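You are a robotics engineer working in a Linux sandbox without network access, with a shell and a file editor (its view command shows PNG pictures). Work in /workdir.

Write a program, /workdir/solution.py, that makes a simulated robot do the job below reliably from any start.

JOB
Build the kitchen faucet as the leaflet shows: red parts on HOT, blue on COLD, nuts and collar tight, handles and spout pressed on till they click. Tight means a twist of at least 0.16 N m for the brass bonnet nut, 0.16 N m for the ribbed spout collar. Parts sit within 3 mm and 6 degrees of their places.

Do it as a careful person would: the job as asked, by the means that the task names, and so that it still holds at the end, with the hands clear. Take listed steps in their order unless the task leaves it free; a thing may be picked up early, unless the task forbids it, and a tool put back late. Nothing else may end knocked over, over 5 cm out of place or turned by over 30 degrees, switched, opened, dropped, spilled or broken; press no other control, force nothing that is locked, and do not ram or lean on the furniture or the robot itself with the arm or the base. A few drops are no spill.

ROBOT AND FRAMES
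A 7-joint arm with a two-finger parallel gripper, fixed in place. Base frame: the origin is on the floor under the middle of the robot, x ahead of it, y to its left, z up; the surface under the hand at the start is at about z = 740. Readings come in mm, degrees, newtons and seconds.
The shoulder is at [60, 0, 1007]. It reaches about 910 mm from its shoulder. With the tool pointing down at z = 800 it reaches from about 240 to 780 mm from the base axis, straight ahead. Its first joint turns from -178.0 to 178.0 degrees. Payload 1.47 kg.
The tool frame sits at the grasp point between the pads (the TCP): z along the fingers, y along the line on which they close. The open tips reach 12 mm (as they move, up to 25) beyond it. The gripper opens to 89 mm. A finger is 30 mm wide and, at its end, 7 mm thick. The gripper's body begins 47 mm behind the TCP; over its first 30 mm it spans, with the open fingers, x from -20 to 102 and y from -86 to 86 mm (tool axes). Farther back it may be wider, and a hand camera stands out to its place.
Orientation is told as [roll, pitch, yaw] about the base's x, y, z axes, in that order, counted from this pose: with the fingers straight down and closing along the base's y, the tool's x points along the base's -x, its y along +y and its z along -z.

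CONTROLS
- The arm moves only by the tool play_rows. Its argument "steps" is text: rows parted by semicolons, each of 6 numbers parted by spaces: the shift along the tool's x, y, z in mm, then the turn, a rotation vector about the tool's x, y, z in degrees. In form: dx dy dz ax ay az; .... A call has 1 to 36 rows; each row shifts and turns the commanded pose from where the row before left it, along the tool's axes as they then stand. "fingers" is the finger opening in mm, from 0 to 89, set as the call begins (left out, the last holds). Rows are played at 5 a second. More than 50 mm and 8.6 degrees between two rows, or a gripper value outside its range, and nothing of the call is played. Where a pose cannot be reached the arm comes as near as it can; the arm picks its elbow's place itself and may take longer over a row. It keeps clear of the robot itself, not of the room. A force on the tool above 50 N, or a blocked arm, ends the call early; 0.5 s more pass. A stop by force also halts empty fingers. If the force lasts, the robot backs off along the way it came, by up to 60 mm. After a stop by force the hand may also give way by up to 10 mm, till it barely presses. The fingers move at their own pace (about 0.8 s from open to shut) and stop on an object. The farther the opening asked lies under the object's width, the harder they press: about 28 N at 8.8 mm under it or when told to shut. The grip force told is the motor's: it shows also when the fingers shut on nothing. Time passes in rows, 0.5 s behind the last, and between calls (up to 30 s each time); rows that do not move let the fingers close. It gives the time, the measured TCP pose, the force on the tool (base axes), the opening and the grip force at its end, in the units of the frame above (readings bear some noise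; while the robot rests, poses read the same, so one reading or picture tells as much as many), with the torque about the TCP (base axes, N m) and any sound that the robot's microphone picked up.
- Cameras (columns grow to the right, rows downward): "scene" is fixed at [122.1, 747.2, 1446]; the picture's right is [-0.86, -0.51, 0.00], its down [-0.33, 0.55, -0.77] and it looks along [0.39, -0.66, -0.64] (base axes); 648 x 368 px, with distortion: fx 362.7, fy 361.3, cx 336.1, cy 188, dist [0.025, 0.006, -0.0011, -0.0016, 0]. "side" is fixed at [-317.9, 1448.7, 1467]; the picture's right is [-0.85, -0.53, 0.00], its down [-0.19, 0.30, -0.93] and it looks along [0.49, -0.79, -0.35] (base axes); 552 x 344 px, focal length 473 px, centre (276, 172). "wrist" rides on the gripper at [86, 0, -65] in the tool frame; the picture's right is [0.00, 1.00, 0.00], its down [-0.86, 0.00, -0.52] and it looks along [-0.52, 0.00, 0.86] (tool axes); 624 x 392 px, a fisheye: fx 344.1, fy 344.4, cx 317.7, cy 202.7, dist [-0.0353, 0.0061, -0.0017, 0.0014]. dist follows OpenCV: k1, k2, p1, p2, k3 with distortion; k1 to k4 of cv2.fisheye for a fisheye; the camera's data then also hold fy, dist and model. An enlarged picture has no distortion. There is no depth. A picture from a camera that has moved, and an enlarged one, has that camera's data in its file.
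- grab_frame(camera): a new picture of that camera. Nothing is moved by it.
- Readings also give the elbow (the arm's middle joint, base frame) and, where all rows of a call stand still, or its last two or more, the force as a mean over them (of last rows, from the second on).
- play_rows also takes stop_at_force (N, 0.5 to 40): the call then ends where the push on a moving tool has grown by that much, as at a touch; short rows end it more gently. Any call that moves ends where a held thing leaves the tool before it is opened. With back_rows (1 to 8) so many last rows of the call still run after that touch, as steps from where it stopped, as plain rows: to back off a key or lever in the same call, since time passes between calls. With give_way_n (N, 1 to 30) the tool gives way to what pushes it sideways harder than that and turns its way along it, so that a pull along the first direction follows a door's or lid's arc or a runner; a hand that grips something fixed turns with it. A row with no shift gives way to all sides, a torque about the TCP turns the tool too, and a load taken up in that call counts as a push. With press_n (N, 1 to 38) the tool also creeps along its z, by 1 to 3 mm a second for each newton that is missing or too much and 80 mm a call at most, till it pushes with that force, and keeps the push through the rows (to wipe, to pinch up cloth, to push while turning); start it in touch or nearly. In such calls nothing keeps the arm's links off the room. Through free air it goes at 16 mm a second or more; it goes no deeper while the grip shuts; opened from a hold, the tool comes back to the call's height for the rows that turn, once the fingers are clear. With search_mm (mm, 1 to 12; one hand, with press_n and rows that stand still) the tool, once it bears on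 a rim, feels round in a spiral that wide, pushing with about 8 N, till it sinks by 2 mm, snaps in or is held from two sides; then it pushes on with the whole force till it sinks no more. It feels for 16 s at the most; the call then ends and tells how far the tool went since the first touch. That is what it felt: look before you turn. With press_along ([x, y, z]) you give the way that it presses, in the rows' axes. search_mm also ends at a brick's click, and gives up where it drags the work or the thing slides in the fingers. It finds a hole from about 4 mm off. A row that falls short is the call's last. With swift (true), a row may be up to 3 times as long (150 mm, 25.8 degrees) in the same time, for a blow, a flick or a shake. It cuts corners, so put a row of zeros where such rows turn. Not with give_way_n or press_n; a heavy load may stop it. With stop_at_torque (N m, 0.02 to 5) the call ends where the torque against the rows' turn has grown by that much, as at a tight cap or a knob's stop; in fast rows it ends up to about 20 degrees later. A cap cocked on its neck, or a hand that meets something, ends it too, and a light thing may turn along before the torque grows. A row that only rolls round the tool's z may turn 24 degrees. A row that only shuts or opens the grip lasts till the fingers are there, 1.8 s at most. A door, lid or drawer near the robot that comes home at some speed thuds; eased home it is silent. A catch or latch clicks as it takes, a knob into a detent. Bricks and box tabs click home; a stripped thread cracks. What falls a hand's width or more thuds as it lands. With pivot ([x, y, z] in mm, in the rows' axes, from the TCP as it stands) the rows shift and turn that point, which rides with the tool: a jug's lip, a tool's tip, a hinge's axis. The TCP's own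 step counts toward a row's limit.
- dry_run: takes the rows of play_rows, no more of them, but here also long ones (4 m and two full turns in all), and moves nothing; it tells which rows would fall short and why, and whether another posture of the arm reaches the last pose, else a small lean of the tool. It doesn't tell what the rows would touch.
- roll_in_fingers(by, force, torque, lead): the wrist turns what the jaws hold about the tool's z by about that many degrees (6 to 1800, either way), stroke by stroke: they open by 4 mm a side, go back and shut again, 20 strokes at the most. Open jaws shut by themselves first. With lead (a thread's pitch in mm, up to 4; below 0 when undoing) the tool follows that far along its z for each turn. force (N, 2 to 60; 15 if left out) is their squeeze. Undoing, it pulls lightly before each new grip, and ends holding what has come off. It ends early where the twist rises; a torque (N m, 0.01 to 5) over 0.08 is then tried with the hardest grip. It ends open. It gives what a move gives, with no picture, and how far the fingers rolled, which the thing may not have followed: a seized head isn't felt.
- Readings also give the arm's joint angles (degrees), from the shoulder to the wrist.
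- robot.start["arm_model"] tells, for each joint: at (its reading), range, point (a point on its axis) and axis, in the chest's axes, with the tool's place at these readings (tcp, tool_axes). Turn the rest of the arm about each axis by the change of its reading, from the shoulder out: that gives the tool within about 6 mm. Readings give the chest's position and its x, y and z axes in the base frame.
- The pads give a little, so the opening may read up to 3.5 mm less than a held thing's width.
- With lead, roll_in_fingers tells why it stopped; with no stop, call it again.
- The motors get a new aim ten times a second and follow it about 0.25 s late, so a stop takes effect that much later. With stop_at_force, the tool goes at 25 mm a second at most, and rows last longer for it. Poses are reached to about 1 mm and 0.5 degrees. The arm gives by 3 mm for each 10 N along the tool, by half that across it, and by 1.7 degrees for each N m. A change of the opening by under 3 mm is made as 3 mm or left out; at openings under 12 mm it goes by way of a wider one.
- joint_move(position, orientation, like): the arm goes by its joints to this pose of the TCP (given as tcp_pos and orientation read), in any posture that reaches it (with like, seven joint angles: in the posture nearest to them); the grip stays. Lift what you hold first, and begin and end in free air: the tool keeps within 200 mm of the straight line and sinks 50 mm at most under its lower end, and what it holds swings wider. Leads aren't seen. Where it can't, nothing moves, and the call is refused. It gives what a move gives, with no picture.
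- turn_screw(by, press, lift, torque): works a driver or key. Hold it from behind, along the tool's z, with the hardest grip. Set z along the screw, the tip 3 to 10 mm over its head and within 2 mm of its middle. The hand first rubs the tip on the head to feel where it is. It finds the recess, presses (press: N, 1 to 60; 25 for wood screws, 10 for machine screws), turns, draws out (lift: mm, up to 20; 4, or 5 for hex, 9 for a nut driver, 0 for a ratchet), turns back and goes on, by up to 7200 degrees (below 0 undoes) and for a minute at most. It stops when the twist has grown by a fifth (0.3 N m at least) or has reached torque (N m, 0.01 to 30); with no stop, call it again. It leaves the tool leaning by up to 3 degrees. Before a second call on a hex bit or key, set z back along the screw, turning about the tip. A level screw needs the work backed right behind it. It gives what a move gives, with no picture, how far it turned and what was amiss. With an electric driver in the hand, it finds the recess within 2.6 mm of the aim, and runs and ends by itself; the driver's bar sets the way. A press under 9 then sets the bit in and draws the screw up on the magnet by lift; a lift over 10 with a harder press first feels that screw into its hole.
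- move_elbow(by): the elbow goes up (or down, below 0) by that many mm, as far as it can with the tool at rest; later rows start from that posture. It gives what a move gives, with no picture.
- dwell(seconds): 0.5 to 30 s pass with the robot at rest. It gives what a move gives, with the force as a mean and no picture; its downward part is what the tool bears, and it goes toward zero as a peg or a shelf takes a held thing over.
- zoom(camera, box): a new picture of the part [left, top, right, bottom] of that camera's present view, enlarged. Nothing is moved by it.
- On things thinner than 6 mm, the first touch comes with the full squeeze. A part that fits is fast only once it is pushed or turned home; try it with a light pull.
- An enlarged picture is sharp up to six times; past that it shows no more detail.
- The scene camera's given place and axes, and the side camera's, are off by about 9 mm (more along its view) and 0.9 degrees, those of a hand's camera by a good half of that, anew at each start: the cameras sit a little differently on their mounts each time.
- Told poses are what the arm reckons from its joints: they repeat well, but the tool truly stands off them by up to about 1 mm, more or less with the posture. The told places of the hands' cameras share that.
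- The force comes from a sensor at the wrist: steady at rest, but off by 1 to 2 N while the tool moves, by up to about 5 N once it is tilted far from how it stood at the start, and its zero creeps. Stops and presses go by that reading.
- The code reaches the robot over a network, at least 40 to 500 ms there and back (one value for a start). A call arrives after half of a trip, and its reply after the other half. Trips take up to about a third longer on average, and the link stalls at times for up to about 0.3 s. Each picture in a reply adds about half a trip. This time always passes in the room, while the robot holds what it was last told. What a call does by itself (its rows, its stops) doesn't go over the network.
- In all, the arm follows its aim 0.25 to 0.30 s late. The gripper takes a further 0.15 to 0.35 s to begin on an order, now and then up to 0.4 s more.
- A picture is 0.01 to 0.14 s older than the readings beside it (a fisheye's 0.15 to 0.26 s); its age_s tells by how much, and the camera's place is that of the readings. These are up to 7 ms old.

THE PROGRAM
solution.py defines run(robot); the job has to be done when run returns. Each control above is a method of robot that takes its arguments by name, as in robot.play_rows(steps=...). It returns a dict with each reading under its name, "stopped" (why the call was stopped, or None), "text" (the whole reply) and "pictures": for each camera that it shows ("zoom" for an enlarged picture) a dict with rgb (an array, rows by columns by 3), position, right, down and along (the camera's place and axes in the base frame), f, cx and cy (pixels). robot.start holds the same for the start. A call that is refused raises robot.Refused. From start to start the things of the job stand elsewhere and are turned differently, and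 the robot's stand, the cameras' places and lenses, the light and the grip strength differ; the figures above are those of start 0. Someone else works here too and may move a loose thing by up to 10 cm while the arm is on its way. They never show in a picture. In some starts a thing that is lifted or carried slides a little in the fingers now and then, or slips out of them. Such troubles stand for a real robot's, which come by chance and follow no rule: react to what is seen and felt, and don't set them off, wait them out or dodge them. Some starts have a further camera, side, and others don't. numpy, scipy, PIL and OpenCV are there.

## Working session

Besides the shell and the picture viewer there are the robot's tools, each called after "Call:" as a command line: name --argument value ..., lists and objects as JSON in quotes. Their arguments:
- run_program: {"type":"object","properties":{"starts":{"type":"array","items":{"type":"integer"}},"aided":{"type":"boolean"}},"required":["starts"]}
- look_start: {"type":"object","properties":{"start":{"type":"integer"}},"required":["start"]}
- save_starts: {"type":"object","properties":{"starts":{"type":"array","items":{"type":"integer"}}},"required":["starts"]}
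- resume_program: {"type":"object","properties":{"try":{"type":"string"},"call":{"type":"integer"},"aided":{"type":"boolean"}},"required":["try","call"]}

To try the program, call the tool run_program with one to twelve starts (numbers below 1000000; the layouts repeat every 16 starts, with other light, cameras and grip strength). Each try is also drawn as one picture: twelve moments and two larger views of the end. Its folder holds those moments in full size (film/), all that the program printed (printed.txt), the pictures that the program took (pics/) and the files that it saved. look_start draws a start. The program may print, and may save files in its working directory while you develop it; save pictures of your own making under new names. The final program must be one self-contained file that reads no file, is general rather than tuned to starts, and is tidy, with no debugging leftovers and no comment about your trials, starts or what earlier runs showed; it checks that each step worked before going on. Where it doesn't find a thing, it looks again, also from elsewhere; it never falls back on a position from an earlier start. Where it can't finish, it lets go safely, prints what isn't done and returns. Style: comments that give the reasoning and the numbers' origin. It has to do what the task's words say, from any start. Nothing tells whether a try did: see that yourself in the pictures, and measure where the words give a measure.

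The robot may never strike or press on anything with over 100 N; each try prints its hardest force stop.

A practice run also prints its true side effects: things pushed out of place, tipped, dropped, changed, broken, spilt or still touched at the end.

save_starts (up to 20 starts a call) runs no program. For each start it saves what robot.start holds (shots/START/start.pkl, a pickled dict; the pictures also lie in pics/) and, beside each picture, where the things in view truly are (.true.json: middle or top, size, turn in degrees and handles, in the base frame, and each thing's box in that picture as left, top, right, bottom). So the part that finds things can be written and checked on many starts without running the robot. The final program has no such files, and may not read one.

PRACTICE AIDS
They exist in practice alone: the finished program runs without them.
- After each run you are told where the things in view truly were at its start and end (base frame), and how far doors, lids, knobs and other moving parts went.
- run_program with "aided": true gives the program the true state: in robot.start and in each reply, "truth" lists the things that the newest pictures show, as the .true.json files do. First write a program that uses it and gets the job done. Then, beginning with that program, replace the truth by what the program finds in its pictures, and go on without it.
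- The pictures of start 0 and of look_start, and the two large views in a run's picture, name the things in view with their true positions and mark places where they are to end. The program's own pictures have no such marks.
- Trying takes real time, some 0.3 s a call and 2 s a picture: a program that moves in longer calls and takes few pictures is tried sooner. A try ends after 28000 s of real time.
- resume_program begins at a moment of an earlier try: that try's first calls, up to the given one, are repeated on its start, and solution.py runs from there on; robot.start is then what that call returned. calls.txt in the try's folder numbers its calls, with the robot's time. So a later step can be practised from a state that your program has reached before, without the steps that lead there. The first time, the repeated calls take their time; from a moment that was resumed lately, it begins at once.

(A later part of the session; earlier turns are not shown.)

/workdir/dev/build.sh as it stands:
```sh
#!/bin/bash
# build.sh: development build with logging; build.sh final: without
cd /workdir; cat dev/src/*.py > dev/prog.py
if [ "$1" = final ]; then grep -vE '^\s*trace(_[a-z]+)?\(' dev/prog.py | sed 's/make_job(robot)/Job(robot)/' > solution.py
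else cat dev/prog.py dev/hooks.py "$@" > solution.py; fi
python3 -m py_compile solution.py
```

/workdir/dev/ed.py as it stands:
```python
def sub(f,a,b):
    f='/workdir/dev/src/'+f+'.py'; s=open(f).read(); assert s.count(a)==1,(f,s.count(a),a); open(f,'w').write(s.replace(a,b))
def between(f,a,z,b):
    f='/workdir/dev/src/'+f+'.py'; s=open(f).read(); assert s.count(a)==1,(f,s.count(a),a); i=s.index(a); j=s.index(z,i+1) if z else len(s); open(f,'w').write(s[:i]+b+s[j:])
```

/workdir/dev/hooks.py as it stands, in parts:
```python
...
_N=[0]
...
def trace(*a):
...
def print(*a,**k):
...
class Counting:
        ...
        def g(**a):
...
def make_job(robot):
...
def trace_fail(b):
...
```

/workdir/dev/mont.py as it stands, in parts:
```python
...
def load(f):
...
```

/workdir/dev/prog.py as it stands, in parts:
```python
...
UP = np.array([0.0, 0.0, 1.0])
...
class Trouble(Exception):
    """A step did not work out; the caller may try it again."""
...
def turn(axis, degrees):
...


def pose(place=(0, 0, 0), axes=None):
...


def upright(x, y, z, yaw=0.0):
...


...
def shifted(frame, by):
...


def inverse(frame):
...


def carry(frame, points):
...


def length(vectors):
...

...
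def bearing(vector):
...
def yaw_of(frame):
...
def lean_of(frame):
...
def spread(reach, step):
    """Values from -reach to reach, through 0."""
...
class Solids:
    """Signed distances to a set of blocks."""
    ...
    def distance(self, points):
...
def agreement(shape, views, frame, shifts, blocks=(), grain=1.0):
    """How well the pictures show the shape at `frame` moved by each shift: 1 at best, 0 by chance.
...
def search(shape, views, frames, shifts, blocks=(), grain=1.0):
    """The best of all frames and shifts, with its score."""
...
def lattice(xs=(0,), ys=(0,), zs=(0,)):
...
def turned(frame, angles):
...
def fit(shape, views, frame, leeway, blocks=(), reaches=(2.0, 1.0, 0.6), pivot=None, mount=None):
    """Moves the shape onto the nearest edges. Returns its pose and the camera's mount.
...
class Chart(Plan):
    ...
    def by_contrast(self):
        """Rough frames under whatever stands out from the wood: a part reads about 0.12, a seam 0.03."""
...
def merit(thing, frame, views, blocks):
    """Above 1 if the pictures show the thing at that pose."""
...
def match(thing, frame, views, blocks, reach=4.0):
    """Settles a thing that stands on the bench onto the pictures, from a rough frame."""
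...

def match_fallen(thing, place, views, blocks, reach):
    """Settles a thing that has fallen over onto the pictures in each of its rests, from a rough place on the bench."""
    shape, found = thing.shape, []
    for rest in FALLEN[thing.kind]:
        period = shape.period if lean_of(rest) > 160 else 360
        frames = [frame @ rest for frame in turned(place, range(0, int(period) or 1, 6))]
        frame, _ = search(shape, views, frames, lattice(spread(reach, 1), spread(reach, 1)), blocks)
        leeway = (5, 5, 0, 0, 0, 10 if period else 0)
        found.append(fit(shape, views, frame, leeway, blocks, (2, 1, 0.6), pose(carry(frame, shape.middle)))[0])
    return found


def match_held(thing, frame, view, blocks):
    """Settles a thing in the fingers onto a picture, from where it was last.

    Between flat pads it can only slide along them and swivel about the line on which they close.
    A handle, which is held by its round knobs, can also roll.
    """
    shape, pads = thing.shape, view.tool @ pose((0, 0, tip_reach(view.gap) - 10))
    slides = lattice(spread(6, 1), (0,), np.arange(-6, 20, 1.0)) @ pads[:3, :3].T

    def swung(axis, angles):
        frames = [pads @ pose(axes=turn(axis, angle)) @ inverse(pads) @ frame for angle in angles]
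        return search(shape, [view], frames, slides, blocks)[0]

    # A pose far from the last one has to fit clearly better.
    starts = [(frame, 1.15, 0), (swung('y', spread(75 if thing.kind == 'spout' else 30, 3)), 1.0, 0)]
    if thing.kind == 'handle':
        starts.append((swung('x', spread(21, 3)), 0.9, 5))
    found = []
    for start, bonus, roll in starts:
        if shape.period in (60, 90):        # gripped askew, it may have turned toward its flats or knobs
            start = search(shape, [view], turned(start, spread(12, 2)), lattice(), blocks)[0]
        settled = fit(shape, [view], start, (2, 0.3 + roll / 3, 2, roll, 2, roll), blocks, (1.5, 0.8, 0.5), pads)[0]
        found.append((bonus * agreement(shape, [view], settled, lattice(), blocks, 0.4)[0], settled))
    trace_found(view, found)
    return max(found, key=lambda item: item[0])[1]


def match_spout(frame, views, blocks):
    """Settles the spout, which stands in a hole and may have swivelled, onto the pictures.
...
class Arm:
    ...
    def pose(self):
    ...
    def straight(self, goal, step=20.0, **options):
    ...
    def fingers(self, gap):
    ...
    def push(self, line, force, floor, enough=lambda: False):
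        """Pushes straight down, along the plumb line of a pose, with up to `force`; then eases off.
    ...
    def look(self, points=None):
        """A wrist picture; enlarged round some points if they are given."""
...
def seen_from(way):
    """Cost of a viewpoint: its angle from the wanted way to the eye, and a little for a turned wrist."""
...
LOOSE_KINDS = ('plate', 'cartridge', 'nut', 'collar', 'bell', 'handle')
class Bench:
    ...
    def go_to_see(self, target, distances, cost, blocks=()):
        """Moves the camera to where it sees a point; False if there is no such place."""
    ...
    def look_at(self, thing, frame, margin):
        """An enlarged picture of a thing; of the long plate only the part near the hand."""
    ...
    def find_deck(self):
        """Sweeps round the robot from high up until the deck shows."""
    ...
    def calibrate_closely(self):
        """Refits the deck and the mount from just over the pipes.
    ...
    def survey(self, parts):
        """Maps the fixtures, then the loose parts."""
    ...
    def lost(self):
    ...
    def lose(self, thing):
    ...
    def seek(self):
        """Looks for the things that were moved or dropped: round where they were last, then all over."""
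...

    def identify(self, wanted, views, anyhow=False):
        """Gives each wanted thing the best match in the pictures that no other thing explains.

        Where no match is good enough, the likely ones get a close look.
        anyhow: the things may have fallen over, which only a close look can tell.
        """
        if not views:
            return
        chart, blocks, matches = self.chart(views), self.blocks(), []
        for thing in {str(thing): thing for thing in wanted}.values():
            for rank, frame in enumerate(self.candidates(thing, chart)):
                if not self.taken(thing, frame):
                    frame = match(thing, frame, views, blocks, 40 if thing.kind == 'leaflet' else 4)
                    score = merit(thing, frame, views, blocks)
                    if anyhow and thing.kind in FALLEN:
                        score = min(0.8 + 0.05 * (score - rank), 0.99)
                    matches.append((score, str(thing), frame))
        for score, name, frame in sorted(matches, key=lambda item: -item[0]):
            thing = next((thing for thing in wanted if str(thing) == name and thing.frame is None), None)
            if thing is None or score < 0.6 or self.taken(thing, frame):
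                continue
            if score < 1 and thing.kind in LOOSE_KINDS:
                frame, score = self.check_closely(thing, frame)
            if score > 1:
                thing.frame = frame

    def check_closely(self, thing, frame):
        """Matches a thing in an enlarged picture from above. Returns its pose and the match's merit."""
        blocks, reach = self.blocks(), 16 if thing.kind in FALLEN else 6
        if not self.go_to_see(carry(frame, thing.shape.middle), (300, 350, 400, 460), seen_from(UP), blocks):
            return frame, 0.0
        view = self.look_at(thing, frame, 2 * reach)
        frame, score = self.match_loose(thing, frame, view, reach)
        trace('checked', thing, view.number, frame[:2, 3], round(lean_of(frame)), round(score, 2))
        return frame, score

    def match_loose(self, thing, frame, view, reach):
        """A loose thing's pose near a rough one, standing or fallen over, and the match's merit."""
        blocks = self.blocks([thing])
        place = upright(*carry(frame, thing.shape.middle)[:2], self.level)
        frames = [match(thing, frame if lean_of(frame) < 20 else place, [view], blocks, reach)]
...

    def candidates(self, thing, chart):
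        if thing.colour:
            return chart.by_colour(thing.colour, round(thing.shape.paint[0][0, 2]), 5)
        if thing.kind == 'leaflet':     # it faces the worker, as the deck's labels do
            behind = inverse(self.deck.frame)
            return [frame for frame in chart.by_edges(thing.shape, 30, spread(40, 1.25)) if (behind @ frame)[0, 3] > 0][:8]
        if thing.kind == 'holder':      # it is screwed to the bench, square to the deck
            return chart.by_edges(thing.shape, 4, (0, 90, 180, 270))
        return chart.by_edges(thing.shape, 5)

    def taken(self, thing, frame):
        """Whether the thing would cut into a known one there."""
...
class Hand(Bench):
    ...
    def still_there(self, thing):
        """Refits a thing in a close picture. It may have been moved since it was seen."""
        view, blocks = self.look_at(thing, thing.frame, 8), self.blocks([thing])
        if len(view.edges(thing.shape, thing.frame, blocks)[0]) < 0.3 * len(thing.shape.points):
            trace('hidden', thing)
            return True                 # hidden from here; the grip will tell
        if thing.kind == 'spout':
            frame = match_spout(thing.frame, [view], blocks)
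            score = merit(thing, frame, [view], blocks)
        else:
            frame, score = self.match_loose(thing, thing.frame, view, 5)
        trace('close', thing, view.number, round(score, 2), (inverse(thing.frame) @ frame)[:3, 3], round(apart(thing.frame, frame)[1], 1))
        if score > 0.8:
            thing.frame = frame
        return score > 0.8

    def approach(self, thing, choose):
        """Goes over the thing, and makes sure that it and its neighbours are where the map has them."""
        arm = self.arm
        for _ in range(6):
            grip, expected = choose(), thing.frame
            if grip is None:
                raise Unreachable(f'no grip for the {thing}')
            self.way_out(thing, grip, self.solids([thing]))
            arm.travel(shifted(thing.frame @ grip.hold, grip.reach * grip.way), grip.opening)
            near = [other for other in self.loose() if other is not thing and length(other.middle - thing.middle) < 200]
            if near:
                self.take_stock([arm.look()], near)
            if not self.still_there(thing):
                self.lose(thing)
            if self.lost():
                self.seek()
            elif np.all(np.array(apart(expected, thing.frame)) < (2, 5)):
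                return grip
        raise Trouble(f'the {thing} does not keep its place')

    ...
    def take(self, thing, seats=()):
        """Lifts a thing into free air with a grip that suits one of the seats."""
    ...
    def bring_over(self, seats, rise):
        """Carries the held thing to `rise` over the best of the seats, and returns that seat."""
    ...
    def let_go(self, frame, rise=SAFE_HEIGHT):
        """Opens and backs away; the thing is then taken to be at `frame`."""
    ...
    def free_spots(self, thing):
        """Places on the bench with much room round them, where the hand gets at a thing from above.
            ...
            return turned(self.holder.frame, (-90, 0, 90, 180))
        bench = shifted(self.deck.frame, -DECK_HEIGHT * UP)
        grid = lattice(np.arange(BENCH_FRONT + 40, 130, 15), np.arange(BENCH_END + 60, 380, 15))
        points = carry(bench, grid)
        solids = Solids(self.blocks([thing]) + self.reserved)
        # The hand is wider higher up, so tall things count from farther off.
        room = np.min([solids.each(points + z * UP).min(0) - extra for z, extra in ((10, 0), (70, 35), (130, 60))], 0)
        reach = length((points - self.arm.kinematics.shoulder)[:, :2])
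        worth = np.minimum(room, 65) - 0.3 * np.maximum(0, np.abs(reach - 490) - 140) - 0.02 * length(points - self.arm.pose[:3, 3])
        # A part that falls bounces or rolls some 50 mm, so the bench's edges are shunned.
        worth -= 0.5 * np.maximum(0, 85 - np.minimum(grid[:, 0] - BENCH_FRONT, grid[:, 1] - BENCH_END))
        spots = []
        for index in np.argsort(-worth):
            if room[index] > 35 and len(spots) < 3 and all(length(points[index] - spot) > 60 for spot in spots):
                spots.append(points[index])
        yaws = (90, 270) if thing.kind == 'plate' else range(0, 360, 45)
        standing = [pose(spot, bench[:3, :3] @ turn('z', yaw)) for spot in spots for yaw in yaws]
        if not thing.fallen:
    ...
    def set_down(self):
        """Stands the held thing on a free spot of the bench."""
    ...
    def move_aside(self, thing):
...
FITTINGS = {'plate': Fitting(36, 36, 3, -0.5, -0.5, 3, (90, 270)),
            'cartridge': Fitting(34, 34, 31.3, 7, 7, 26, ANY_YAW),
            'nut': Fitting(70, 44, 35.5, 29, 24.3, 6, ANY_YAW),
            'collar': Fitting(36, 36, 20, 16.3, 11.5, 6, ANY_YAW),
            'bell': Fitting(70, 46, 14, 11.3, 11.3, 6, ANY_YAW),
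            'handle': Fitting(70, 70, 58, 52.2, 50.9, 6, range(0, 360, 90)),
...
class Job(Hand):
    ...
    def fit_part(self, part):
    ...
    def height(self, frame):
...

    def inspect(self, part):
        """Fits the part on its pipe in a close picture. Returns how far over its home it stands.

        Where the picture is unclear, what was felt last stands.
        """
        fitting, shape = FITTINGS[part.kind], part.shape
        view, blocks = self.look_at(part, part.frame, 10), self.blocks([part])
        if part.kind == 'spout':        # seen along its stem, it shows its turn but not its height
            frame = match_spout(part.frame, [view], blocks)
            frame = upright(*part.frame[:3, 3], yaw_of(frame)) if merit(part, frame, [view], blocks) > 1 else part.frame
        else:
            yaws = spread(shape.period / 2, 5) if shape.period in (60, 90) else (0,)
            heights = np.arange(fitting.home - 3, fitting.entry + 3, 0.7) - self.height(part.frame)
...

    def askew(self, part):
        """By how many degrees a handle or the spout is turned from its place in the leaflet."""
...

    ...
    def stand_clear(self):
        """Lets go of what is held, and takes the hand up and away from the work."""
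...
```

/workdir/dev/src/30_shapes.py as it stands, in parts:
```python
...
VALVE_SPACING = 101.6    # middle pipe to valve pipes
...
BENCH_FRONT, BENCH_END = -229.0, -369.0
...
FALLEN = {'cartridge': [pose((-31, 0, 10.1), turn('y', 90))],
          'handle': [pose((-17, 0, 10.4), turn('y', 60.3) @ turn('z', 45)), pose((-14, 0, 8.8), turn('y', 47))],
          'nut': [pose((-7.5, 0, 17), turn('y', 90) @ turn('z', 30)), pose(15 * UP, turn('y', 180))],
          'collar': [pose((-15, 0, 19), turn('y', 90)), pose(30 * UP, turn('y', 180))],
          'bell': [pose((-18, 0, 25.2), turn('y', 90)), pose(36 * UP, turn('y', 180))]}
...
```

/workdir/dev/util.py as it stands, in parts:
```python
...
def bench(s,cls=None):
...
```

```bash
cd /workdir/dev; cat > x.py <<'EOF'
from ed import *
between('45_finding','def match_fallen(','def match_held(','''def match_fallen(thing, place, views, blocks, reach, yaws):
    """Settles a thing that has fallen over onto the pictures in each of its rests, from a rough place on the bench."""
    shape, found = thing.shape, []
    for rest in FALLEN[thing.kind]:
        tried = yaws if lean_of(rest) < 160 else range(0, int(shape.period) or 1, 6)
        frames = [frame @ rest for frame in turned(place, tried)]
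        frame, _ = search(shape, views, frames, lattice(spread(reach, 1), spread(reach, 1)), blocks)
        leeway = (5, 5, 0, 0, 0, 10 if len(tried) > 1 else 0)
        found.append(fit(shape, views, frame, leeway, blocks, (2, 1, 0.6), pose(carry(frame, shape.middle)))[0])
    return found


''')
between('60_bench','    def identify(self','    def candidates(self','''    def identify(self, wanted, views, anyhow=False):
        """Gives each wanted thing the best match in the pictures that no other thing explains.

        Where no match is good enough, the likely ones get a close look.
        anyhow: the things may have fallen over, which only a close look can tell.
        """
        if not views:
            return
        chart, blocks, matches = self.chart(views), self.blocks(), []
        for thing in {str(thing): thing for thing in wanted}.values():
            toppled = anyhow and thing.kind in FALLEN
            for rank, frame in enumerate(self.candidates(thing, chart)):
                if not self.taken(thing, frame):
                    frame = match(thing, frame, views, blocks, 40 if thing.kind == 'leaflet' else 4)
                    score = merit(thing, frame, views, blocks)
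                    if toppled:
                        score = min(0.8 + 0.05 * (score - rank) if thing.colour else score, 0.99)
                    matches.append((score, str(thing), frame))
            if toppled and not thing.colour:
                matches += [(0.98 - length(frame[:2, 3] - thing.last_seen[:2]) / 1000, str(thing), frame)
                            for frame in self.unexplained(chart)]
        for score, name, frame in sorted(matches, key=lambda item: -item[0]):
            thing = next((thing for thing in wanted if str(thing) == name and thing.frame is None), None)
            if thing is None or score < 0.6 or self.gap_to(frame) < 0:
                continue
            if score < 1 and thing.kind in LOOSE_KINDS:
                frame, score = self.check_closely(thing, frame, anyhow and thing.kind in FALLEN)
            if score > 1 and not self.taken(thing, frame):
                thing.frame = frame

    def gap_to(self, frame):
        """From a place on the bench to the nearest known thing."""
        return Solids(self.blocks()).distance(carry(frame, [8 * UP]))[0]

    def unexplained(self, chart):
        """Rough frames of what stands out on the bench and is not on the map."""
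        ends = np.array([BENCH_FRONT, BENCH_END]) + 10
        return [frame for frame in chart.by_contrast()
                if self.gap_to(frame) > 12 and ((inverse(self.deck.frame) @ frame)[:2, 3] > ends).all()]

    def check_closely(self, thing, frame, toppled):
        """Matches a thing in enlarged pictures. Returns its pose and the match's merit.

        From above, the two ends of a part on its side look alike. So one that may have toppled is seen from two sides.
        """
        blocks, reach, views = self.blocks(), 16 if toppled or thing.colour else 6, []
        middle = carry(frame, thing.shape.middle)
        sides = bearing(self.arm.kinematics.shoulder - middle) + np.array([45, -45])
        for way in [turn('z', side) @ turn('y', 35) @ UP for side in sides] if toppled else [UP]:
            if self.go_to_see(middle, (300, 350, 400, 460), seen_from(way), blocks):
                views.append(self.look_at(thing, frame, 2 * reach))
        if not views:
            return frame, 0.0
        frame, score = self.match_loose(thing, frame, views, reach, toppled)
        trace('checked', thing, views[-1].number, frame[:2, 3], round(lean_of(frame)), round(score, 2))
        return frame, score

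    def match_loose(self, thing, frame, views, reach, toppled):
        """A loose thing's pose near a rough one, standing or else toppled, and the match's merit."""
        blocks, lying = self.blocks([thing]), 20 < lean_of(frame) < 160
        place = upright(*carry(frame, thing.shape.middle)[:2], self.level, bearing(frame[:3, 2]) if lying else 0)
        frames = [match(thing, frame if lean_of(frame) < 20 else place, views, blocks, reach)]
        if toppled:
            frames += match_fallen(thing, place, views, blocks, reach, spread(24, 6) if lying else range(0, 360, 6))
        # Among so many poses a wrong one reaches 0.3 by chance; the right one reaches about 0.6.
        scores = [agreement(thing.shape, views, frame, lattice(), blocks, 0.5)[0] for frame in frames]
        trace('   rests', np.array(scores))
        # The hole in the top of a part that is upside down shows from below too, so it also fits a standing one.
        scores = [score * (1.15 if lean_of(frame) > 160 else 1) for score, frame in zip(scores, frames)]
        frame = frames[int(np.argmax(scores)) if max(scores) > 0.38 else 0]
        return frame, merit(thing, frame, views, blocks)

''')
sub('80_hand','self.match_loose(thing, thing.frame, view, 5)','self.match_loose(thing, thing.frame, [view], 5, thing.kind in FALLEN)')
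sub('80_hand','''        worth = np.minimum(room, 65) - 0.3 * np.maximum(0, np.abs(reach - 490) - 140) - 0.02 * length(points - self.arm.pose[:3, 3])
''','''        # The hand reaches the bench best at about 490 mm; leaning far, as it does to right a part, hardly elsewhere.
        awkward = np.maximum(0, np.abs(reach - 490) - (60 if thing.fallen else 140))
        worth = np.minimum(room, 65) - 0.3 * awkward - 0.02 * length(points - self.arm.pose[:3, 3])
''')
sub('90_job','''                if self.lost():
                    self.seek()
                if not part.mounted:''','''                if part.frame is None:
                    self.seek_on_pipe(part)
                if self.lost():
                    self.seek()
                if not part.mounted:''')
between('90_job','    def inspect(self, part):','    def askew(self','''    def match_on_pipe(self, part, frame):
        """Fits the part on its pipe in a close picture. Returns its pose and the match's merit."""
        fitting, shape = FITTINGS[part.kind], part.shape
        view, blocks = self.look_at(part, frame, 10), self.blocks([part])
        if part.kind == 'spout':        # seen along its stem, it shows its turn but not its height
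            frame = upright(*frame[:3, 3], yaw_of(match_spout(frame, [view], blocks)))
        else:
            yaws = spread(shape.period / 2, 5) if shape.period in (60, 90) else (0,)
            heights = np.arange(fitting.home - 3, fitting.entry + 3, 0.7) - self.height(frame)
            frame, _ = search(shape, [view], turned(frame, yaws), lattice(spread(1, 1), spread(1, 1), heights), blocks)
            frame, _ = fit(shape, [view], frame, (0.5, 0.5, 3, 0, 0, 5 if shape.period else 0), blocks, (1.5, 0.8, 0.5))
        score = merit(part, frame, [view], blocks)
        trace('inspect', part, view.number, round(score, 2), (inverse(self.seat(part, 0)) @ frame)[:3, 3], round(yaw_of(inverse(self.deck.frame) @ frame), 1))
        return pose(self.seat(part, self.height(frame))[:3, 3], frame[:3, :3]), score

    def inspect(self, part):
        """How far over its home a mounted part stands. Where the picture is unclear, what was felt last stands."""
        frame, score = self.match_on_pipe(part, part.frame)
        if score > (1 if part.kind == 'spout' else 0.75):
            part.frame = frame
        return self.height(part.frame) - FITTINGS[part.kind].home

    def seek_on_pipe(self, part):
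        """A part that slips out over its pipe may well drop onto it."""
        fitting = FITTINGS[part.kind]
        seat, way = self.seat(part, fitting.rest, fitting.yaws[0]), self.deck.frame[:3, :3] @ turn('y', -35) @ UP
        if length(part.last_seen[:2] - seat[:2, 3]) < 40 and self.go_to_see(carry(seat, part.shape.middle), (260, 300, 350), seen_from(way)):
            frame, score = self.match_on_pipe(part, seat)
            if score > 1.1:
                part.frame, part.mounted = frame, True

''')
EOF
python3 x.py; ./build.sh; grep -n "taken(" src/*.py; cd ..; for f in $(grep -l "slipped out" runs/0[23]*/printed.txt); do d=$(dirname $f); echo "$d: $(grep -m1 -A1 -B1 '!!.*slipped out' $d/log.txt | grep -v '!!' | cut -c1-110 | tr '\n' ' ')"; done; grep -B3 -A3 "left the tool" runs/036_start69/log.txt | cut -c1-160 | head -12
```

```text
src/60_bench.py:214:                if not self.taken(thing, frame):
src/60_bench.py:229:            if score > 1 and not self.taken(thing, frame):
src/60_bench.py:284:    def taken(self, thing, frame):
runs/028_start38:   ## play_rows 202.2 [172.8, 492.4, 806.3] [0.1, -10.2, -19.0] F [0.0, -0.3, -1.1] M [0.05, -0.02, -0.01] gap      call < _call2 < play < straight < take < mount < fit_part 
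runs/029_start38:   ## play_rows 181.2 [425.1, 465.6, 905.3] [0.0, 23.9, -44.8] F [0.3, -0.2, -0.4] M [0.05, 0.07, 0.01] gap 43.     call < _call2 < play < travel < bring_over < mount < fit_part 
runs/029_start44:       q [ 64   4   0 114 -33  86 -49] [-45   2  47  -1  -3   2   3] 21     call < _call2 < take_posture < keep_posture < travel < bring_over < mount < fit_part 
runs/030_start48:   ## play_rows 2194.1 [349.3, 25.0, 796.9] [0.2, 0.3, 179.8] F [0.6, -0.9, 0.5] M [0.08, 0.09, 0.01] gap 33.5      call < _call2 < play < straight < take < move_aside < make_room < mount < fit_part 
runs/035_start5:   ## play_rows 199.0 [401.9, 219.9, 820.0] [0.0, 10.2, -120.3] F [0.4, 0.4, -0.3] M [-0.05, 0.05, -0.01] gap 4     call < _call2 < play < straight < take < run 
runs/037_start66:   ## at failure 829.0 [173.6, 497.3, 941.0] [-0.1, 0.3, -110.3] F [-1.0, -0.7, 0.7] M [0.1, -0.15, 0.0] gap 36       q [ 83  -9   0 140 -37  29  65] [-40  -3  39   1  14  -4 -10] 39 
runs/037_start69:   ## at failure 831.9 [269.0, 669.2, 805.4] [0.2, 0.0, -120.2] F [-1.1, 0.4, 0.5] M [-0.04, -0.16, 0.0] gap 27 grip bell 0.5 (0, 49, 63, np.float64(0.0)) 
runs/037_start74:   ## at failure 537.1 [564.6, 332.1, 792.9] [-0.1, -10.1, -109.6] F [0.7, 0.0, 0.4] M [0.0, 0.09, -0.03] gap 2 grip nut 28.4 (-10, 34, 48, np.float64(20.0)) 
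runs/037_start75:   ## at failure 840.0 [601.2, 523.4, 845.4] [-0.4, 9.9, -134.9] F [-1.1, 0.5, 0.4] M [-0.09, -0.14, -0.02] gap   ## play_rows 845.0 [575.0, 497.8, 940.3] [-0.2, 3.6, -135.9] F [-0.8, 0.5, 0.1] M [-0.09, -0.11, -0.01] gap  
runs/037_start77:   ## at failure 218.6 [631.9, 30.3, 855.8] [0.2, 0.0, -90.0] F [0.5, -0.2, 0.9] M [0.04, 0.07, 0.02] gap 44.0        q [ 27 -33   0 152 -54  42  86] [-41 -10  38   4  40 -15 -29] 138 
runs/038_start5:   ## play_rows 244.6 [247.4, 658.7, 842.4] [0.0, -30.1, 134.9] F [-0.3, -0.1, -0.4] M [0.04, -0.02, -0.03] gap     call < _call2 < play < straight < take < tumble < run 
```

```bash
cd /workdir/dev; cat > t8.py <<'EOF'
def run(robot):
    job=make_job(robot); arm=job.arm
    job.find_deck(); job.survey([p for p,_ in job.steps]); job.calibrate_closely()
    rng=np.random.default_rng(int(abs(robot.start['tcp_pos'][0])*10))
    def tumble(part,rest):
        g0,r0=grips_for,righting_grips; grips=[g for g in r0(part.kind,rest==1) if g.cost<85]
        globals()['grips_for']=lambda k:grips if k==part.kind else g0(k)
        globals()['righting_grips']=lambda k,u:grips
        try:
            f=part.frame; part.frame=upright(*f[:3,3])@FALLEN[part.kind][0]; spots=[s for s in job.free_spots(part) if lean_of(s)<5][::8]; part.frame=f
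            spots=[upright(*s[:3,3],bearing(s[:3,3]-arm.kinematics.shoulder)+side+rng.uniform(-30,30)) for s in spots for side in (90,-90)]
            seats=[s for sp in spots for s in turned(sp@FALLEN[part.kind][rest],range(0,360,part.shape.period or 30))]
            job.take(part,seats); seat=job.bring_over(seats,8); arm.push(arm.pose,3,arm.pose[2,3]-16); job.let_go(seat)
        finally: globals()['grips_for'],globals()['righting_grips']=g0,r0
    drop=[None]; _bo=job.bring_over
    def bo(seats,rise):
        seat=_bo(seats,rise)
        if drop[0] is arm.load[0] and job.height(seat)>-20:
            drop[0]=None; thing,hold=arm.load; arm.straight(shifted(arm.pose,rng.uniform(0,15)*UP)); arm.load=None; arm.fingers(arm.gap+6)
            thing.frame,thing.last_seen=None,(arm.pose@hold)[:3,3]; raise Trouble('TEST: dropped over the pipe')
        return seat
    job.bring_over=bo
    for i,(part,side) in enumerate(job.steps):
        part.post=side*job.hot_side*VALVE_SPACING
        case=rng.choice(['pipe','lying','upside','upside'] if part.kind in ('nut','collar','bell') else ['pipe','none'])
        try:
            if case=='pipe': drop[0]=part
            elif case!='none':
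                try:
                    try: tumble(part,0)
                    except Unreachable: job.move_aside(part); tumble(part,0)
                    if case=='upside': tumble(part,1)
                except Trouble as e:
                    print('   set-up:',e); trace_fail(job)
                    if arm.load: job.set_down()
                if part.frame is not None: print('TEST',part,'lean',round(lean_of(part.frame)),'view',_N[0]); job.lose(part)
            job.fit_part(part); job.done.append(part); print('OK',part,case,round(arm.reading['clock']))
        except Trouble as e:
            print('FAILED',part,case,e); trace_fail(job)
            if arm.load: job.set_down()
            for t in job.lost(): job.things.remove(t)
            if part.kind in ('plate','cartridge','nut'): break
    job.stand_clear()
EOF
./build.sh dev/t8.py
```

```text
(no output)
```

Call:
run_program --starts '[1,2,4,6,7,13]' --aided true

```text
start 1: the program ran to its end; ended at 1585 s after 1019 calls; force stops 0; side effects: none; picture: runs/039_start1/film.png
truly, at the start (base frame, mm): chrome deck plate middle [307.0, 155.0, 746.0], turned -95.0 degrees; red valve cartridge middle [563.0, 53.0, 771.0], turned -147.0 degrees; chrome bell cover middle [347.0, 407.0, 758.0], turned -123.0 degrees; blue valve cartridge middle [353.0, -57.0, 771.0], turned -41.0 degrees; chrome bell cover middle [579.0, 471.0, 758.0], turned -77.0 degrees; brass bonnet nut middle [273.0, 456.0, 747.0], turned 19.0 degrees; brass bonnet nut middle [584.0, 334.0, 747.0], turned 41.0 degrees; red cross handle middle [357.0, -187.0, 756.0], turned -145.0 degrees; blue cross handle middle [452.0, -189.0, 756.0], turned 180.0 degrees; ribbed spout collar middle [511.0, 405.0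, 755.0], turned -100.0 degrees; gooseneck spout middle [510.0, -172.0, 847.0], turned 0.0 degrees; steel panel cover middle [385.0, 617.0, 764.0], turned -90.0 degrees; green ground bar middle [520.0, 590.0, 755.0], turned -90.0 degrees
truly, at the end (base frame, mm): 
ut: TEST: dropped over the pipe; trying again
OK nut pipe 542
TEST nut lean 90 view 59
OK nut lying 806
TEST collar lean 90 view 82
collar: the arm cannot get up into free air; trying again
collar: the arm cannot get up into free air; trying again
collar: the arm cannot get up into free air; trying again
collar: the arm cannot get up into free air; trying again
collar: the arm cannot get up into free air; trying again
collar: the arm cannot get up into free air; trying again
collar: the arm cannot get up into free air; trying again
FAILED collar lying the arm cannot get up into free air
   set-up: the arm cannot get up into free air
TEST bell lean 0 view 86
bell: the arm cannot get up into free air; trying again
bell: the arm cannot get up into free air; trying again
bell: the arm cannot get up into free air; trying again
bell: the arm cannot get up into free air; trying again
bell: the arm cannot get up into free air; trying again
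bell: the arm cannot get up into free air; trying again
bell: the arm cannot get up into free air; trying again
FAILED bell lying the arm cannot get up into free air
bell: the arm cannot get up into free air; trying again
bell: the arm cannot get up into free air; trying again
bell: the arm cannot get up into free air; trying again
bell: the arm cannot get up into free air; trying again
bell: the arm cannot get up into free air; trying again
bell: the arm cannot get up into free air; trying again
bell: the arm cannot get up into free air; trying again
FAILED bell pipe the arm cannot get up into free air
spout: the arm cannot get up into free air; trying again
spout: the arm cannot get up into free air; trying again
spout: the arm cannot get up into free air; trying again
spout: the arm cannot get up into free air; trying again
spout: the arm cannot get up into free air; trying again
spout: the arm cannot get up into free air; trying again
spout: the arm cannot get up into free air; trying again
FAILED spout pipe the arm cannot get up into free air
red handle: the arm cannot get up into free air; trying again
red handle: the arm cannot get up into free air; trying again
red handle: the arm cannot get up into free air; trying again
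red handle: the arm cannot get up into free air; trying again
red handle: the arm cannot get up into free air; trying again
red handle: TEST: dropped over the pipe; trying again
OK red handle pipe 1137
blue handle: TEST: dropped over the pipe; trying again
FAILED blue handle pipe not found: blue handle

start 2: the program ran to its end; ended at 691 s after 419 calls; force stops 0; side effects: none; picture: runs/039_start2/film.png
truly, at the start (base frame, mm): chrome deck plate middle [241.0, 280.0, 746.0], turned 131.0 degrees; red valve cartridge middle [501.0, 350.0, 771.0], turned 39.0 degrees; chrome bell cover middle [173.0, 750.0, 758.0], turned 157.0 degrees; blue valve cartridge middle [298.0, 335.0, 771.0], turned -17.0 degrees; chrome bell cover middle [7.0, 466.0, 758.0], turned -99.0 degrees; brass bonnet nut middle [330.0, 534.0, 747.0], turned -121.0 degrees; brass bonnet nut middle [116.0, 605.0, 747.0], turned -79.0 degrees; red cross handle middle [485.0, 143.0, 756.0], turned 164.0 degrees; blue cross handle middle [601.0, 381.0, 756.0], turned 127.0 degrees; ribbed spout collar middle [123.0, 453.0, 755.0], turned -129.0 degrees; gooseneck spout middle [553.0, 239.0, 847.0], turned 45.0 degrees
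truly, at the end (base frame, mm): chrome deck plate middle [332.0, 418.0, 826.0], turned 135.0 degrees; red valve cartridge middle [260.0, 489.0, 859.0], turned 74.0 degrees; chrome bell cover middle [173.0, 750.0, 758.0], turned 157.0 degrees; blue valve cartridge middle [403.0, 345.0, 869.0], turned 13.0 degrees; chrome bell cover middle [7.0, 466.0, 758.0], turned -99.0 degrees; brass bonnet nut middle [330.0, 534.0, 747.0], turned -121.0 degrees; brass bonnet nut middle [116.0, 605.0, 747.0], turned -79.0 degrees; red cross handle middle [485.0, 143.0, 756.0], turned 164.0 degrees; blue cross handle middle [601.0, 381.0, 756.0], turned 127.0 degrees; ribbed spout collar middle [123.0, 453.0, 755.0], turned -129.0 degrees; gooseneck spout middle [553.0, 239.0, 847.0], turned 45.0 degrees
OK plate none 213
red cartridge: TEST: dropped over the pipe; trying again
OK red cartridge pipe 298
blue cartridge: TEST: dropped over the pipe; trying again
blue cartridge: it stands 4 mm too high; trying again
blue cartridge: the blue cartridge did not come up; trying again
blue cartridge: the blue cartridge did not come up; trying again
blue cartridge: the blue cartridge did not come up; trying again
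blue cartridge: the blue cartridge did not come up; trying again
blue cartridge: the blue cartridge did not come up; trying again
FAILED blue cartridge pipe the blue cartridge does not keep its place

start 4: the program crashed; ended at 842 s after 547 calls; force stops 0; side effects: none; picture: runs/039_start4/film.png
truly, at the start (base frame, mm): chrome deck plate middle [192.0, 367.0, 746.0], turned -22.0 degrees; red valve cartridge middle [514.0, 415.0, 771.0], turned -47.0 degrees; chrome bell cover middle [58.0, 486.0, 758.0], turned -18.0 degrees; blue valve cartridge middle [364.0, 273.0, 771.0], turned 60.0 degrees; chrome bell cover middle [117.0, 655.0, 758.0], turned -55.0 degrees; brass bonnet nut middle [205.0, 734.0, 747.0], turned 37.0 degrees; brass bonnet nut middle [316.0, 572.0, 747.0], turned -49.0 degrees; red cross handle middle [293.0, 201.0, 756.0], turned 87.0 degrees; blue cross handle middle [467.0, 179.0, 756.0], turned 83.0 degrees; ribbed spout collar middle [42.0, 575.0, 755.0], turned 128.0 degrees; gooseneck spout middle [517.0, 275.0, 847.0], turned 45.0 degrees; steel panel cover middle [-129.0, 744.0, 764.0], turned -45.0 degrees; green ground bar middle [-14.0, 820.0, 755.0], turned -45.0 degrees
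truly, at the end (base frame, mm): 
OK plate none 206
OK red cartridge none 286
blue cartridge: TEST: dropped over the pipe; trying again
OK blue cartridge pipe 353
   set-up: no grip for the nut
TEST nut lean 0 view 50
OK nut lying 543
TEST nut lean 180 view 77
nut: the nut slid in the fingers; trying again
nut: no grip for the nut; trying again
nut: the arm cannot get up into free air; trying again
nut: the arm cannot get up into free air; trying again
nut: the arm cannot get up into free air; trying again
nut: the arm cannot get up into free air; trying again
nut: the arm cannot get up into free air; trying again
FAILED nut upside the arm cannot get up into free air
Traceback (most recent call last):
  File "solution.py", line 2441, in run
    job.stand_clear()
    ~~~~~~~~~~~~~~~^^
  File "solution.py", line 2303, in stand_clear
    arm.travel(arm.from_polar([400, arm.polar(arm.pose)[1], 1130, 0, 0, 0])[0], 89)
    ~~~~~~~~~~^^^^^^^^^^^^^^^^^^^^^^^^^^^^^^^^^^^^^^^^^^^^^^^^^^^^^^^^^^^^^^^^^^^^^
  File "solution.py", line 1109, in travel
    self.unwind(goal)
    ~~~~~~~~~~~^^^^^^
  File "solution.py", line 1158, in unwind
    raise Trouble('the arm cannot get up into free air')
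<run_path>.Trouble: the arm cannot get up into free air

start 6: the program ran to its end; ended at 1321 s after 638 calls; force stops 0; side effects: none; picture: runs/039_start6/film.png
truly, at the start (base frame, mm): chrome deck plate middle [293.0, 424.0, 746.0], turned -18.0 degrees; red valve cartridge middle [410.0, 243.0, 771.0], turned 175.0 degrees; chrome bell cover middle [37.0, 588.0, 758.0], turned -64.0 degrees; chrome bell cover middle [194.0, 637.0, 758.0], turned -102.0 degrees; brass bonnet nut middle [135.0, 561.0, 747.0], turned 178.0 degrees; brass bonnet nut middle [184.0, 796.0, 747.0], turned -156.0 degrees; red cross handle middle [564.0, 239.0, 756.0], turned 175.0 degrees; blue cross handle middle [650.0, 414.0, 756.0], turned 108.0 degrees; ribbed spout collar middle [357.0, 650.0, 755.0], turned -82.0 degrees; gooseneck spout middle [624.0, 310.0, 847.0], turned 45.0 degrees; faucet leaflet middle [551.0, 716.0, 873.0], turned -49.0 degrees
truly, at the end (base frame, mm): chrome deck plate middle [403.0, 488.0, 826.0], turned 135.0 degrees; red valve cartridge middle [331.0, 560.0, 859.0], turned -155.0 degrees; chrome bell cover middle [37.0, 588.0, 758.0], turned -64.0 degrees; blue valve cartridge middle [475.0, 416.0, 859.0], turned 74.0 degrees; chrome bell cover middle [194.0, 637.0, 758.0], turned -102.0 degrees; brass bonnet nut middle [135.0, 561.0, 747.0], turned 178.0 degrees; brass bonnet nut middle [342.0, 304.0, 747.0], turned -151.0 degrees; red cross handle middle [564.0, 239.0, 756.0], turned 175.0 degrees; blue cross handle middle [650.0, 414.0, 756.0], turned 108.0 degrees; ribbed spout collar middle [357.0, 650.0, 755.0], turned -82.0 degrees; gooseneck spout middle [624.0, 310.0, 847.0], turned 45.0 degrees
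plate: TEST: dropped over the pipe; trying again
OK plate pipe 253
OK red cartridge none 346
blue cartridge: TEST: dropped over the pipe; trying again
OK blue cartridge pipe 446
TEST nut lean 180 view 60
nut: no grip for the nut; trying again
nut: the nut slid in the fingers; trying again
nut: no grip for the nut; trying again
nut: no grip for the nut; trying again
nut: no grip for the nut; trying again
nut: no grip for the nut; trying again
nut: no grip for the nut; trying again
FAILED nut upside the nut slid in the fingers

start 7: the program ran to its end; ended at 670 s after 462 calls; force stops 0; side effects: none; picture: runs/039_start7/film.png
truly, at the start (base frame, mm): chrome deck plate middle [439.0, 2.0, 746.0], turned -91.0 degrees; red valve cartridge middle [705.0, -227.0, 771.0], turned -52.0 degrees; chrome bell cover middle [586.0, 260.0, 758.0], turned -56.0 degrees; blue valve cartridge middle [659.0, -199.0, 771.0], turned -45.0 degrees; chrome bell cover middle [449.0, 353.0, 758.0], turned -97.0 degrees; brass bonnet nut middle [429.0, 271.0, 747.0], turned 173.0 degrees; brass bonnet nut middle [481.0, 207.0, 747.0], turned -143.0 degrees; red cross handle middle [357.0, -285.0, 756.0], turned 147.0 degrees; blue cross handle middle [481.0, -253.0, 756.0], turned -8.0 degrees; gooseneck spout middle [560.0, -272.0, 847.0], turned 0.0 degrees
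truly, at the end (base frame, mm): 
plate: TEST: dropped over the pipe; trying again
OK plate pipe 236
red cartridge: TEST: dropped over the pipe; trying again
OK red cartridge pipe 316
OK blue cartridge none 390
TEST nut lean 180 view 61
nut: no grip for the nut; trying again
nut: the arm cannot get up into free air; trying again
nut: the arm cannot get up into free air; trying again
nut: the arm cannot get up into free air; trying again
nut: the arm cannot get up into free air; trying again
nut: the arm cannot get up into free air; trying again
nut: the arm cannot get up into free air; trying again
FAILED nut upside the arm cannot get up into free air

start 13: the program ran to its end; ended at 3262 s after 2092 calls; force stops 0; side effects: none; picture: runs/039_start13/film.png
truly, at the start (base frame, mm): chrome deck plate middle [509.0, 40.0, 746.0], turned -117.0 degrees; red valve cartridge middle [426.0, -117.0, 771.0], turned 117.0 degrees; chrome bell cover middle [702.0, 442.0, 758.0], turned 143.0 degrees; blue valve cartridge middle [722.0, -166.0, 771.0], turned 69.0 degrees; chrome bell cover middle [470.0, 265.0, 758.0], turned -42.0 degrees; brass bonnet nut middle [554.0, 388.0, 747.0], turned -31.0 degrees; brass bonnet nut middle [544.0, 212.0, 747.0], turned 85.0 degrees; red cross handle middle [486.0, -235.0, 756.0], turned -90.0 degrees; blue cross handle middle [591.0, -227.0, 756.0], turned 28.0 degrees; ribbed spout collar middle [620.0, 306.0, 755.0], turned 57.0 degrees; gooseneck spout middle [660.0, -222.0, 847.0], turned 0.0 degrees
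truly, at the end (base frame, mm): chrome deck plate middle [631.0, 59.0, 826.0], turned -90.0 degrees; red valve cartridge middle [630.0, 162.0, 859.0], turned 145.0 degrees; chrome bell cover middle [571.0, 326.0, 765.0], turned -117.0 degrees; blue valve cartridge middle [630.0, -42.0, 859.0], turned 9.0 degrees; chrome bell cover middle [629.0, -42.0, 850.0], turned -72.0 degrees; brass bonnet nut middle [630.0, 161.0, 853.0], turned -57.0 degrees; brass bonnet nut middle [630.0, -42.0, 853.0], turned -87.0 degrees; red cross handle middle [630.0, 161.0, 887.0], turned 2.0 degrees; blue cross handle middle [630.0, -42.0, 887.0], turned 90.0 degrees; ribbed spout collar middle [630.0, 60.0, 848.0], turned 39.0 degrees; gooseneck spout middle [574.0, 60.0, 936.0], turned -90.0 degrees
OK plate none 232
red cartridge: TEST: dropped over the pipe; trying again
OK red cartridge pipe 304
OK blue cartridge none 380
TEST nut lean 90 view 59
OK nut lying 858
   set-up: no grip for the nut
TEST nut lean 0 view 104
OK nut upside 1062
   set-up: the collar is not where it was
TEST collar lean 0 view 118
OK collar upside 1240
   set-up: not found: bell
FAILED bell upside not found: bell
   set-up: the hand met something on its way to the bell
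TEST bell lean 0 view 277
OK bell upside 3020
OK spout none 3095
red handle: TEST: dropped over the pipe; trying again
OK red handle pipe 3175
OK blue handle none 3258
```

```bash
cd /workdir; for s in 1 4 7; do echo == $s; n=$(grep -n -m1 'cannot get up' runs/039_start$s/log.txt | cut -d: -f1); head -$((n+8)) runs/039_start$s/log.txt | grep -vE '^\s+p |^lens|^close cal' | cut -c1-250 | tail -24; done
```

```text
== 1
close collar 80 1.47 [ 0.19 -0.16  0.  ] 0.0
  in hand collar 81 0.93 [0.82 0.57] [-0.24 -0.04  0.31] [-0.  -0.1  0. ]
      q [ 59  40   0 105 -75  64 139] [ 29   6 -35   2  21 -17  -8] 93
  in hand collar 82 0.82 [0.59 0.52] [ 0.07 -0.11 -0.14] [ 0.   -0.09 -0.  ]
!! TEST collar lean 90 view 82
      q [  18   -8    0  146   96   42 -129] [ 59  -7 -56   0  -5 -12  -1] 62
      q [  17   -4    0  145   99   44 -135] [ 60  -4 -59   0  -2  -6  -1] 31
      q [  17   -8    0  145   94   43 -128] [ 58  -6 -55   0  -5 -11  -1] 59
   rests [0.17 0.46 0.14]
checked collar 86 [503.19 376.16] 90 0.94
      q [  32   -9    0  151   98   45 -136] [  95  -40 -108  -13 -222  -61  181] 262
  ## play_rows 890.5 [368.9, 333.3, 1065.7] [0.0, 24.5, -94.8] F [1.7, -0.1, -0.2] M [0.02, 0.22, 0.12] gap 88.7 ['out of reach, approached as far as the arm can: row 5 (row 5: joint 1, 5 at its end (1 is at the shoulder); short by 7.0 mm and 2.0 deg
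      q [ 40 -19   0 126  21  56 -54] [ 136    5 -130  -37 -195 -120  191] 153
    unwind < travel < go_to_see < check_closely < identify < seek < fit_part
  ## at failure 891.5 [369.0, 333.2, 1065.7] [0.1, 24.4, -94.8] F [2.0, 0.0, -0.2] M [0.01, 0.26, 0.12] gap 88.7 ['out of reach, approached as far as the arm can: row 1']
!! collar: the arm cannot get up into free air; trying again
  ## play_rows 892.8 [379.0, 335.1, 1053.3] [0.1, 25.1, -102.0] F [1.7, -0.2, -0.2] M [0.04, 0.23, 0.12] gap 88.7 ['out of reach, approached as far as the arm can: row 2 (row 2: joint 1, 5 at its end (1 is at the shoulder); short by 18.0 mm and 8.0 d
      q [ 41 -18   0 129  19  51 -47] [ 136    5 -131  -37 -194 -110  190] 147
  ## play_rows 894.7 [377.9, 334.4, 1055.7] [0.1, 25.1, -102.0] F [1.6, -0.2, -0.3] M [0.04, 0.22, 0.13] gap 88.7 ['out of reach, approached as far as the arm can: row 1 (row 1: joint 1, 5 at its end (1 is at the shoulder); short by 27.0 mm and 6.0 d
      q [ 41 -19   0 129  19  51 -47] [ 135    6 -131  -37 -194 -111  190] 148
    unwind < travel < go_to_see < tour < seek < fit_part
  ## at failure 895.7 [377.9, 334.4, 1055.7] [0.1, 25.1, -102.0] F [1.9, -0.2, -0.4] M [0.04, 0.25, 0.13] gap 88.7 ['out of reach, approached as far as the arm can: row 1']
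!! collar: the arm cannot get up into free air; trying again
  ## play_rows 896.7 [382.6, 334.7, 1049.0] [-0.1, 25.6, -106.0] F [2.1, -0.5, -0.1] M [0.06, 0.25, 0.14] gap 88.7 ['out of reach, approached as far as the arm can: row 1 (row 1: joint 1, 5 at its end (1 is at the shoulder); short by 10.0 mm and 4.0 
== 4
!! nut: no grip for the nut; trying again
grip nut 86.0 (np.int64(240), 39, 53, np.float64(80.0))
moving aside nut
grip nut 86.0 (np.int64(240), 39, 53, np.float64(80.0))
      q [  56    4    0  150   85   59 -149] [ 97 -36 -95   2 -20 -29   9] 159
unwind [101.   0. -20.  83.   0.  97. -54.] 803.5
   rests [0.72 0.24 0.52]
close nut 91 1.69 [-0.06 -0.64 15.  ] 180.0
grip nut 111.2 (50, 35.5, 46.5, np.float64(106.0))
  ## play_rows 827.4 [111.3, 399.0, 848.0] [0.5, 55.2, -95.5] F [0.0, -0.1, -0.6] M [0.07, -0.01, -0.01] gap 46.8 ['out of reach, approached as far as the arm can: row 7 (row 7: joint 5, 7 at its end (1 is at the shoulder); short by 2.0 mm and 4.0 de
      q [ 81  15   0 173  -3 -63  -1] [  -5  -25    8  -14  179   87 -175] 130
  ## play_rows 829.6 [116.7, 431.2, 1030.1] [-0.4, 24.0, -95.9] F [0.2, 0.3, -0.4] M [-0.03, 0.03, 0.01] gap 46.8 ['out of reach, approached as far as the arm can: row 6 (row 6: joint 1, 7 at its end (1 is at the shoulder); short by 11.0 mm and 2.0 d
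      q [ 82 -26   0 140   2  42  -3] [  94   20  -89  -35  171  -93 -172] 135
    unwind < travel < approach < take < move_aside < make_room < mount < fit_part
  ## at failure 829.6 [116.7, 431.2, 1030.1] [-0.4, 24.0, -95.9] F [0.2, 0.3, -0.4] M [-0.03, 0.03, 0.01] gap 46.8 ['out of reach, approached as far as the arm can: row 6 (row 6: joint 1, 7 at its end (1 is at the shoulder); short by 11.0 mm and 2.0 
!! nut: the arm cannot get up into free air; trying again
grip nut 1.0 (0, 34, 48, np.float64(0.0))
grip nut 1.0 (0, 34, 48, np.float64(0.0))
  ## play_rows 830.8 [117.4, 430.0, 1027.4] [-0.4, 23.9, -95.4] F [0.0, 0.1, -0.4] M [0.0, -0.01, 0.0] gap 46.8 ['out of reach, approached as far as the arm can: row 1 (row 1: joint 1, 7 at its end (1 is at the shoulder); short by 28.0 mm and 5.0 deg
      q [ 82 -26   0 140   2  42  -4] [  92   20  -87  -35  170  -93 -171] 135
  ## play_rows 831.6 [117.2, 430.0, 1029.0] [-0.4, 24.0, -95.4] F [0.2, 0.3, -0.4] M [-0.02, 0.02, 0.02] gap 46.8 ['out of reach, approached as far as the arm can: row 1 (row 1: joint 1, 7 at its end (1 is at the shoulder); short by 27.0 mm and 5.0 d
      q [ 82 -26   0 140   2  42  -4] [  92   20  -87  -35  170  -93 -171] 136
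    unwind < travel < approach < take < mount < fit_part
  ## at failure 831.6 [117.2, 430.0, 1029.0] [-0.4, 24.0, -95.4] F [0.2, 0.3, -0.4] M [-0.02, 0.02, 0.02] gap 46.8 ['out of reach, approached as far as the arm can: row 1 (row 1: joint 1, 7 at its end (1 is at the shoulder); short by 27.0 mm and 5.0 
== 7
    approach < take < mount < fit_part
  ## at failure 600.4 [655.1, 346.6, 846.7] [0.2, 0.0, -120.4] F [-0.2, -0.4, 0.1] M [0.06, -0.03, 0.01] gap 46.4 
!! nut: no grip for the nut; trying again
grip nut 86.2 (np.int64(240), 39, 53, np.float64(80.0))
moving aside nut
grip nut 86.2 (np.int64(240), 39, 53, np.float64(80.0))
      q [ 46  46   0  86 -74  61 123] [ 30   8 -42   3  33 -19 -12] 101
   rests [0.73 0.11 0.56]
close nut 77 1.84 [-0.18  0.04 15.  ] 180.0
grip nut 110.9 (50, 35.5, 46.5, np.float64(106.0))
      q [  22   34    0  101   80   36 -115] [ -30   32   47  -42 -257  -75  226] 178
  ## play_rows 632.1 [506.5, 246.3, 1093.8] [0.0, 11.9, -108.6] F [-0.2, -0.4, 0.3] M [0.05, -0.03, 0.01] gap 46.4 ['out of reach, approached as far as the arm can: row 9 (row 9: joint 5, 6 at its end (1 is at the shoulder); short by 21.0 mm and 3.0 
      q [ 25  -1   0 100   9  73 -48] [  -1   42    3  -64 -182 -168  184] 215
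    unwind < travel < approach < take < move_aside < make_room < mount < fit_part
  ## at failure 633.0 [506.6, 246.3, 1093.5] [0.0, 11.8, -108.6] F [-0.2, -0.3, 0.1] M [0.04, -0.03, 0.01] gap 46.4 ['out of reach, approached as far as the arm can: row 1']
!! nut: the arm cannot get up into free air; trying again
grip nut 1.5 (0, 34, 48, np.float64(0.0))
grip nut 1.5 (0, 34, 48, np.float64(0.0))
  ## play_rows 634.5 [521.2, 256.4, 1066.1] [0.4, 10.7, -109.8] F [-0.5, -0.6, 0.6] M [0.06, -0.07, 0.0] gap 46.4 ['out of reach, approached as far as the arm can: row 2 (row 2: joint 5, 6 at its end (1 is at the shoulder); short by 35.0 mm and 2.0 d
      q [ 26   3   0 100   8  70 -46] [  -1   46    1  -72 -181 -165  183] 232
  ## play_rows 636.3 [515.0, 253.1, 1072.4] [0.6, 10.0, -109.8] F [-0.5, -0.4, 0.0] M [0.05, -0.06, 0.0] gap 46.4 ['out of reach, approached as far as the arm can: row 1 (row 1: joint 5, 6 at its end (1 is at the shoulder); short by 21.0 mm and 2.0 d
      q [ 26   2   0 100   7  71 -46] [   0   44    0  -68 -181 -166  183] 221
    unwind < travel < approach < take < mount < fit_part
  ## at failure 637.5 [514.9, 253.1, 1072.5] [0.6, 10.0, -109.7] F [-0.2, -0.3, 0.0] M [0.05, -0.04, 0.02] gap 46.4 ['out of reach, approached as far as the arm can: row 1']
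```

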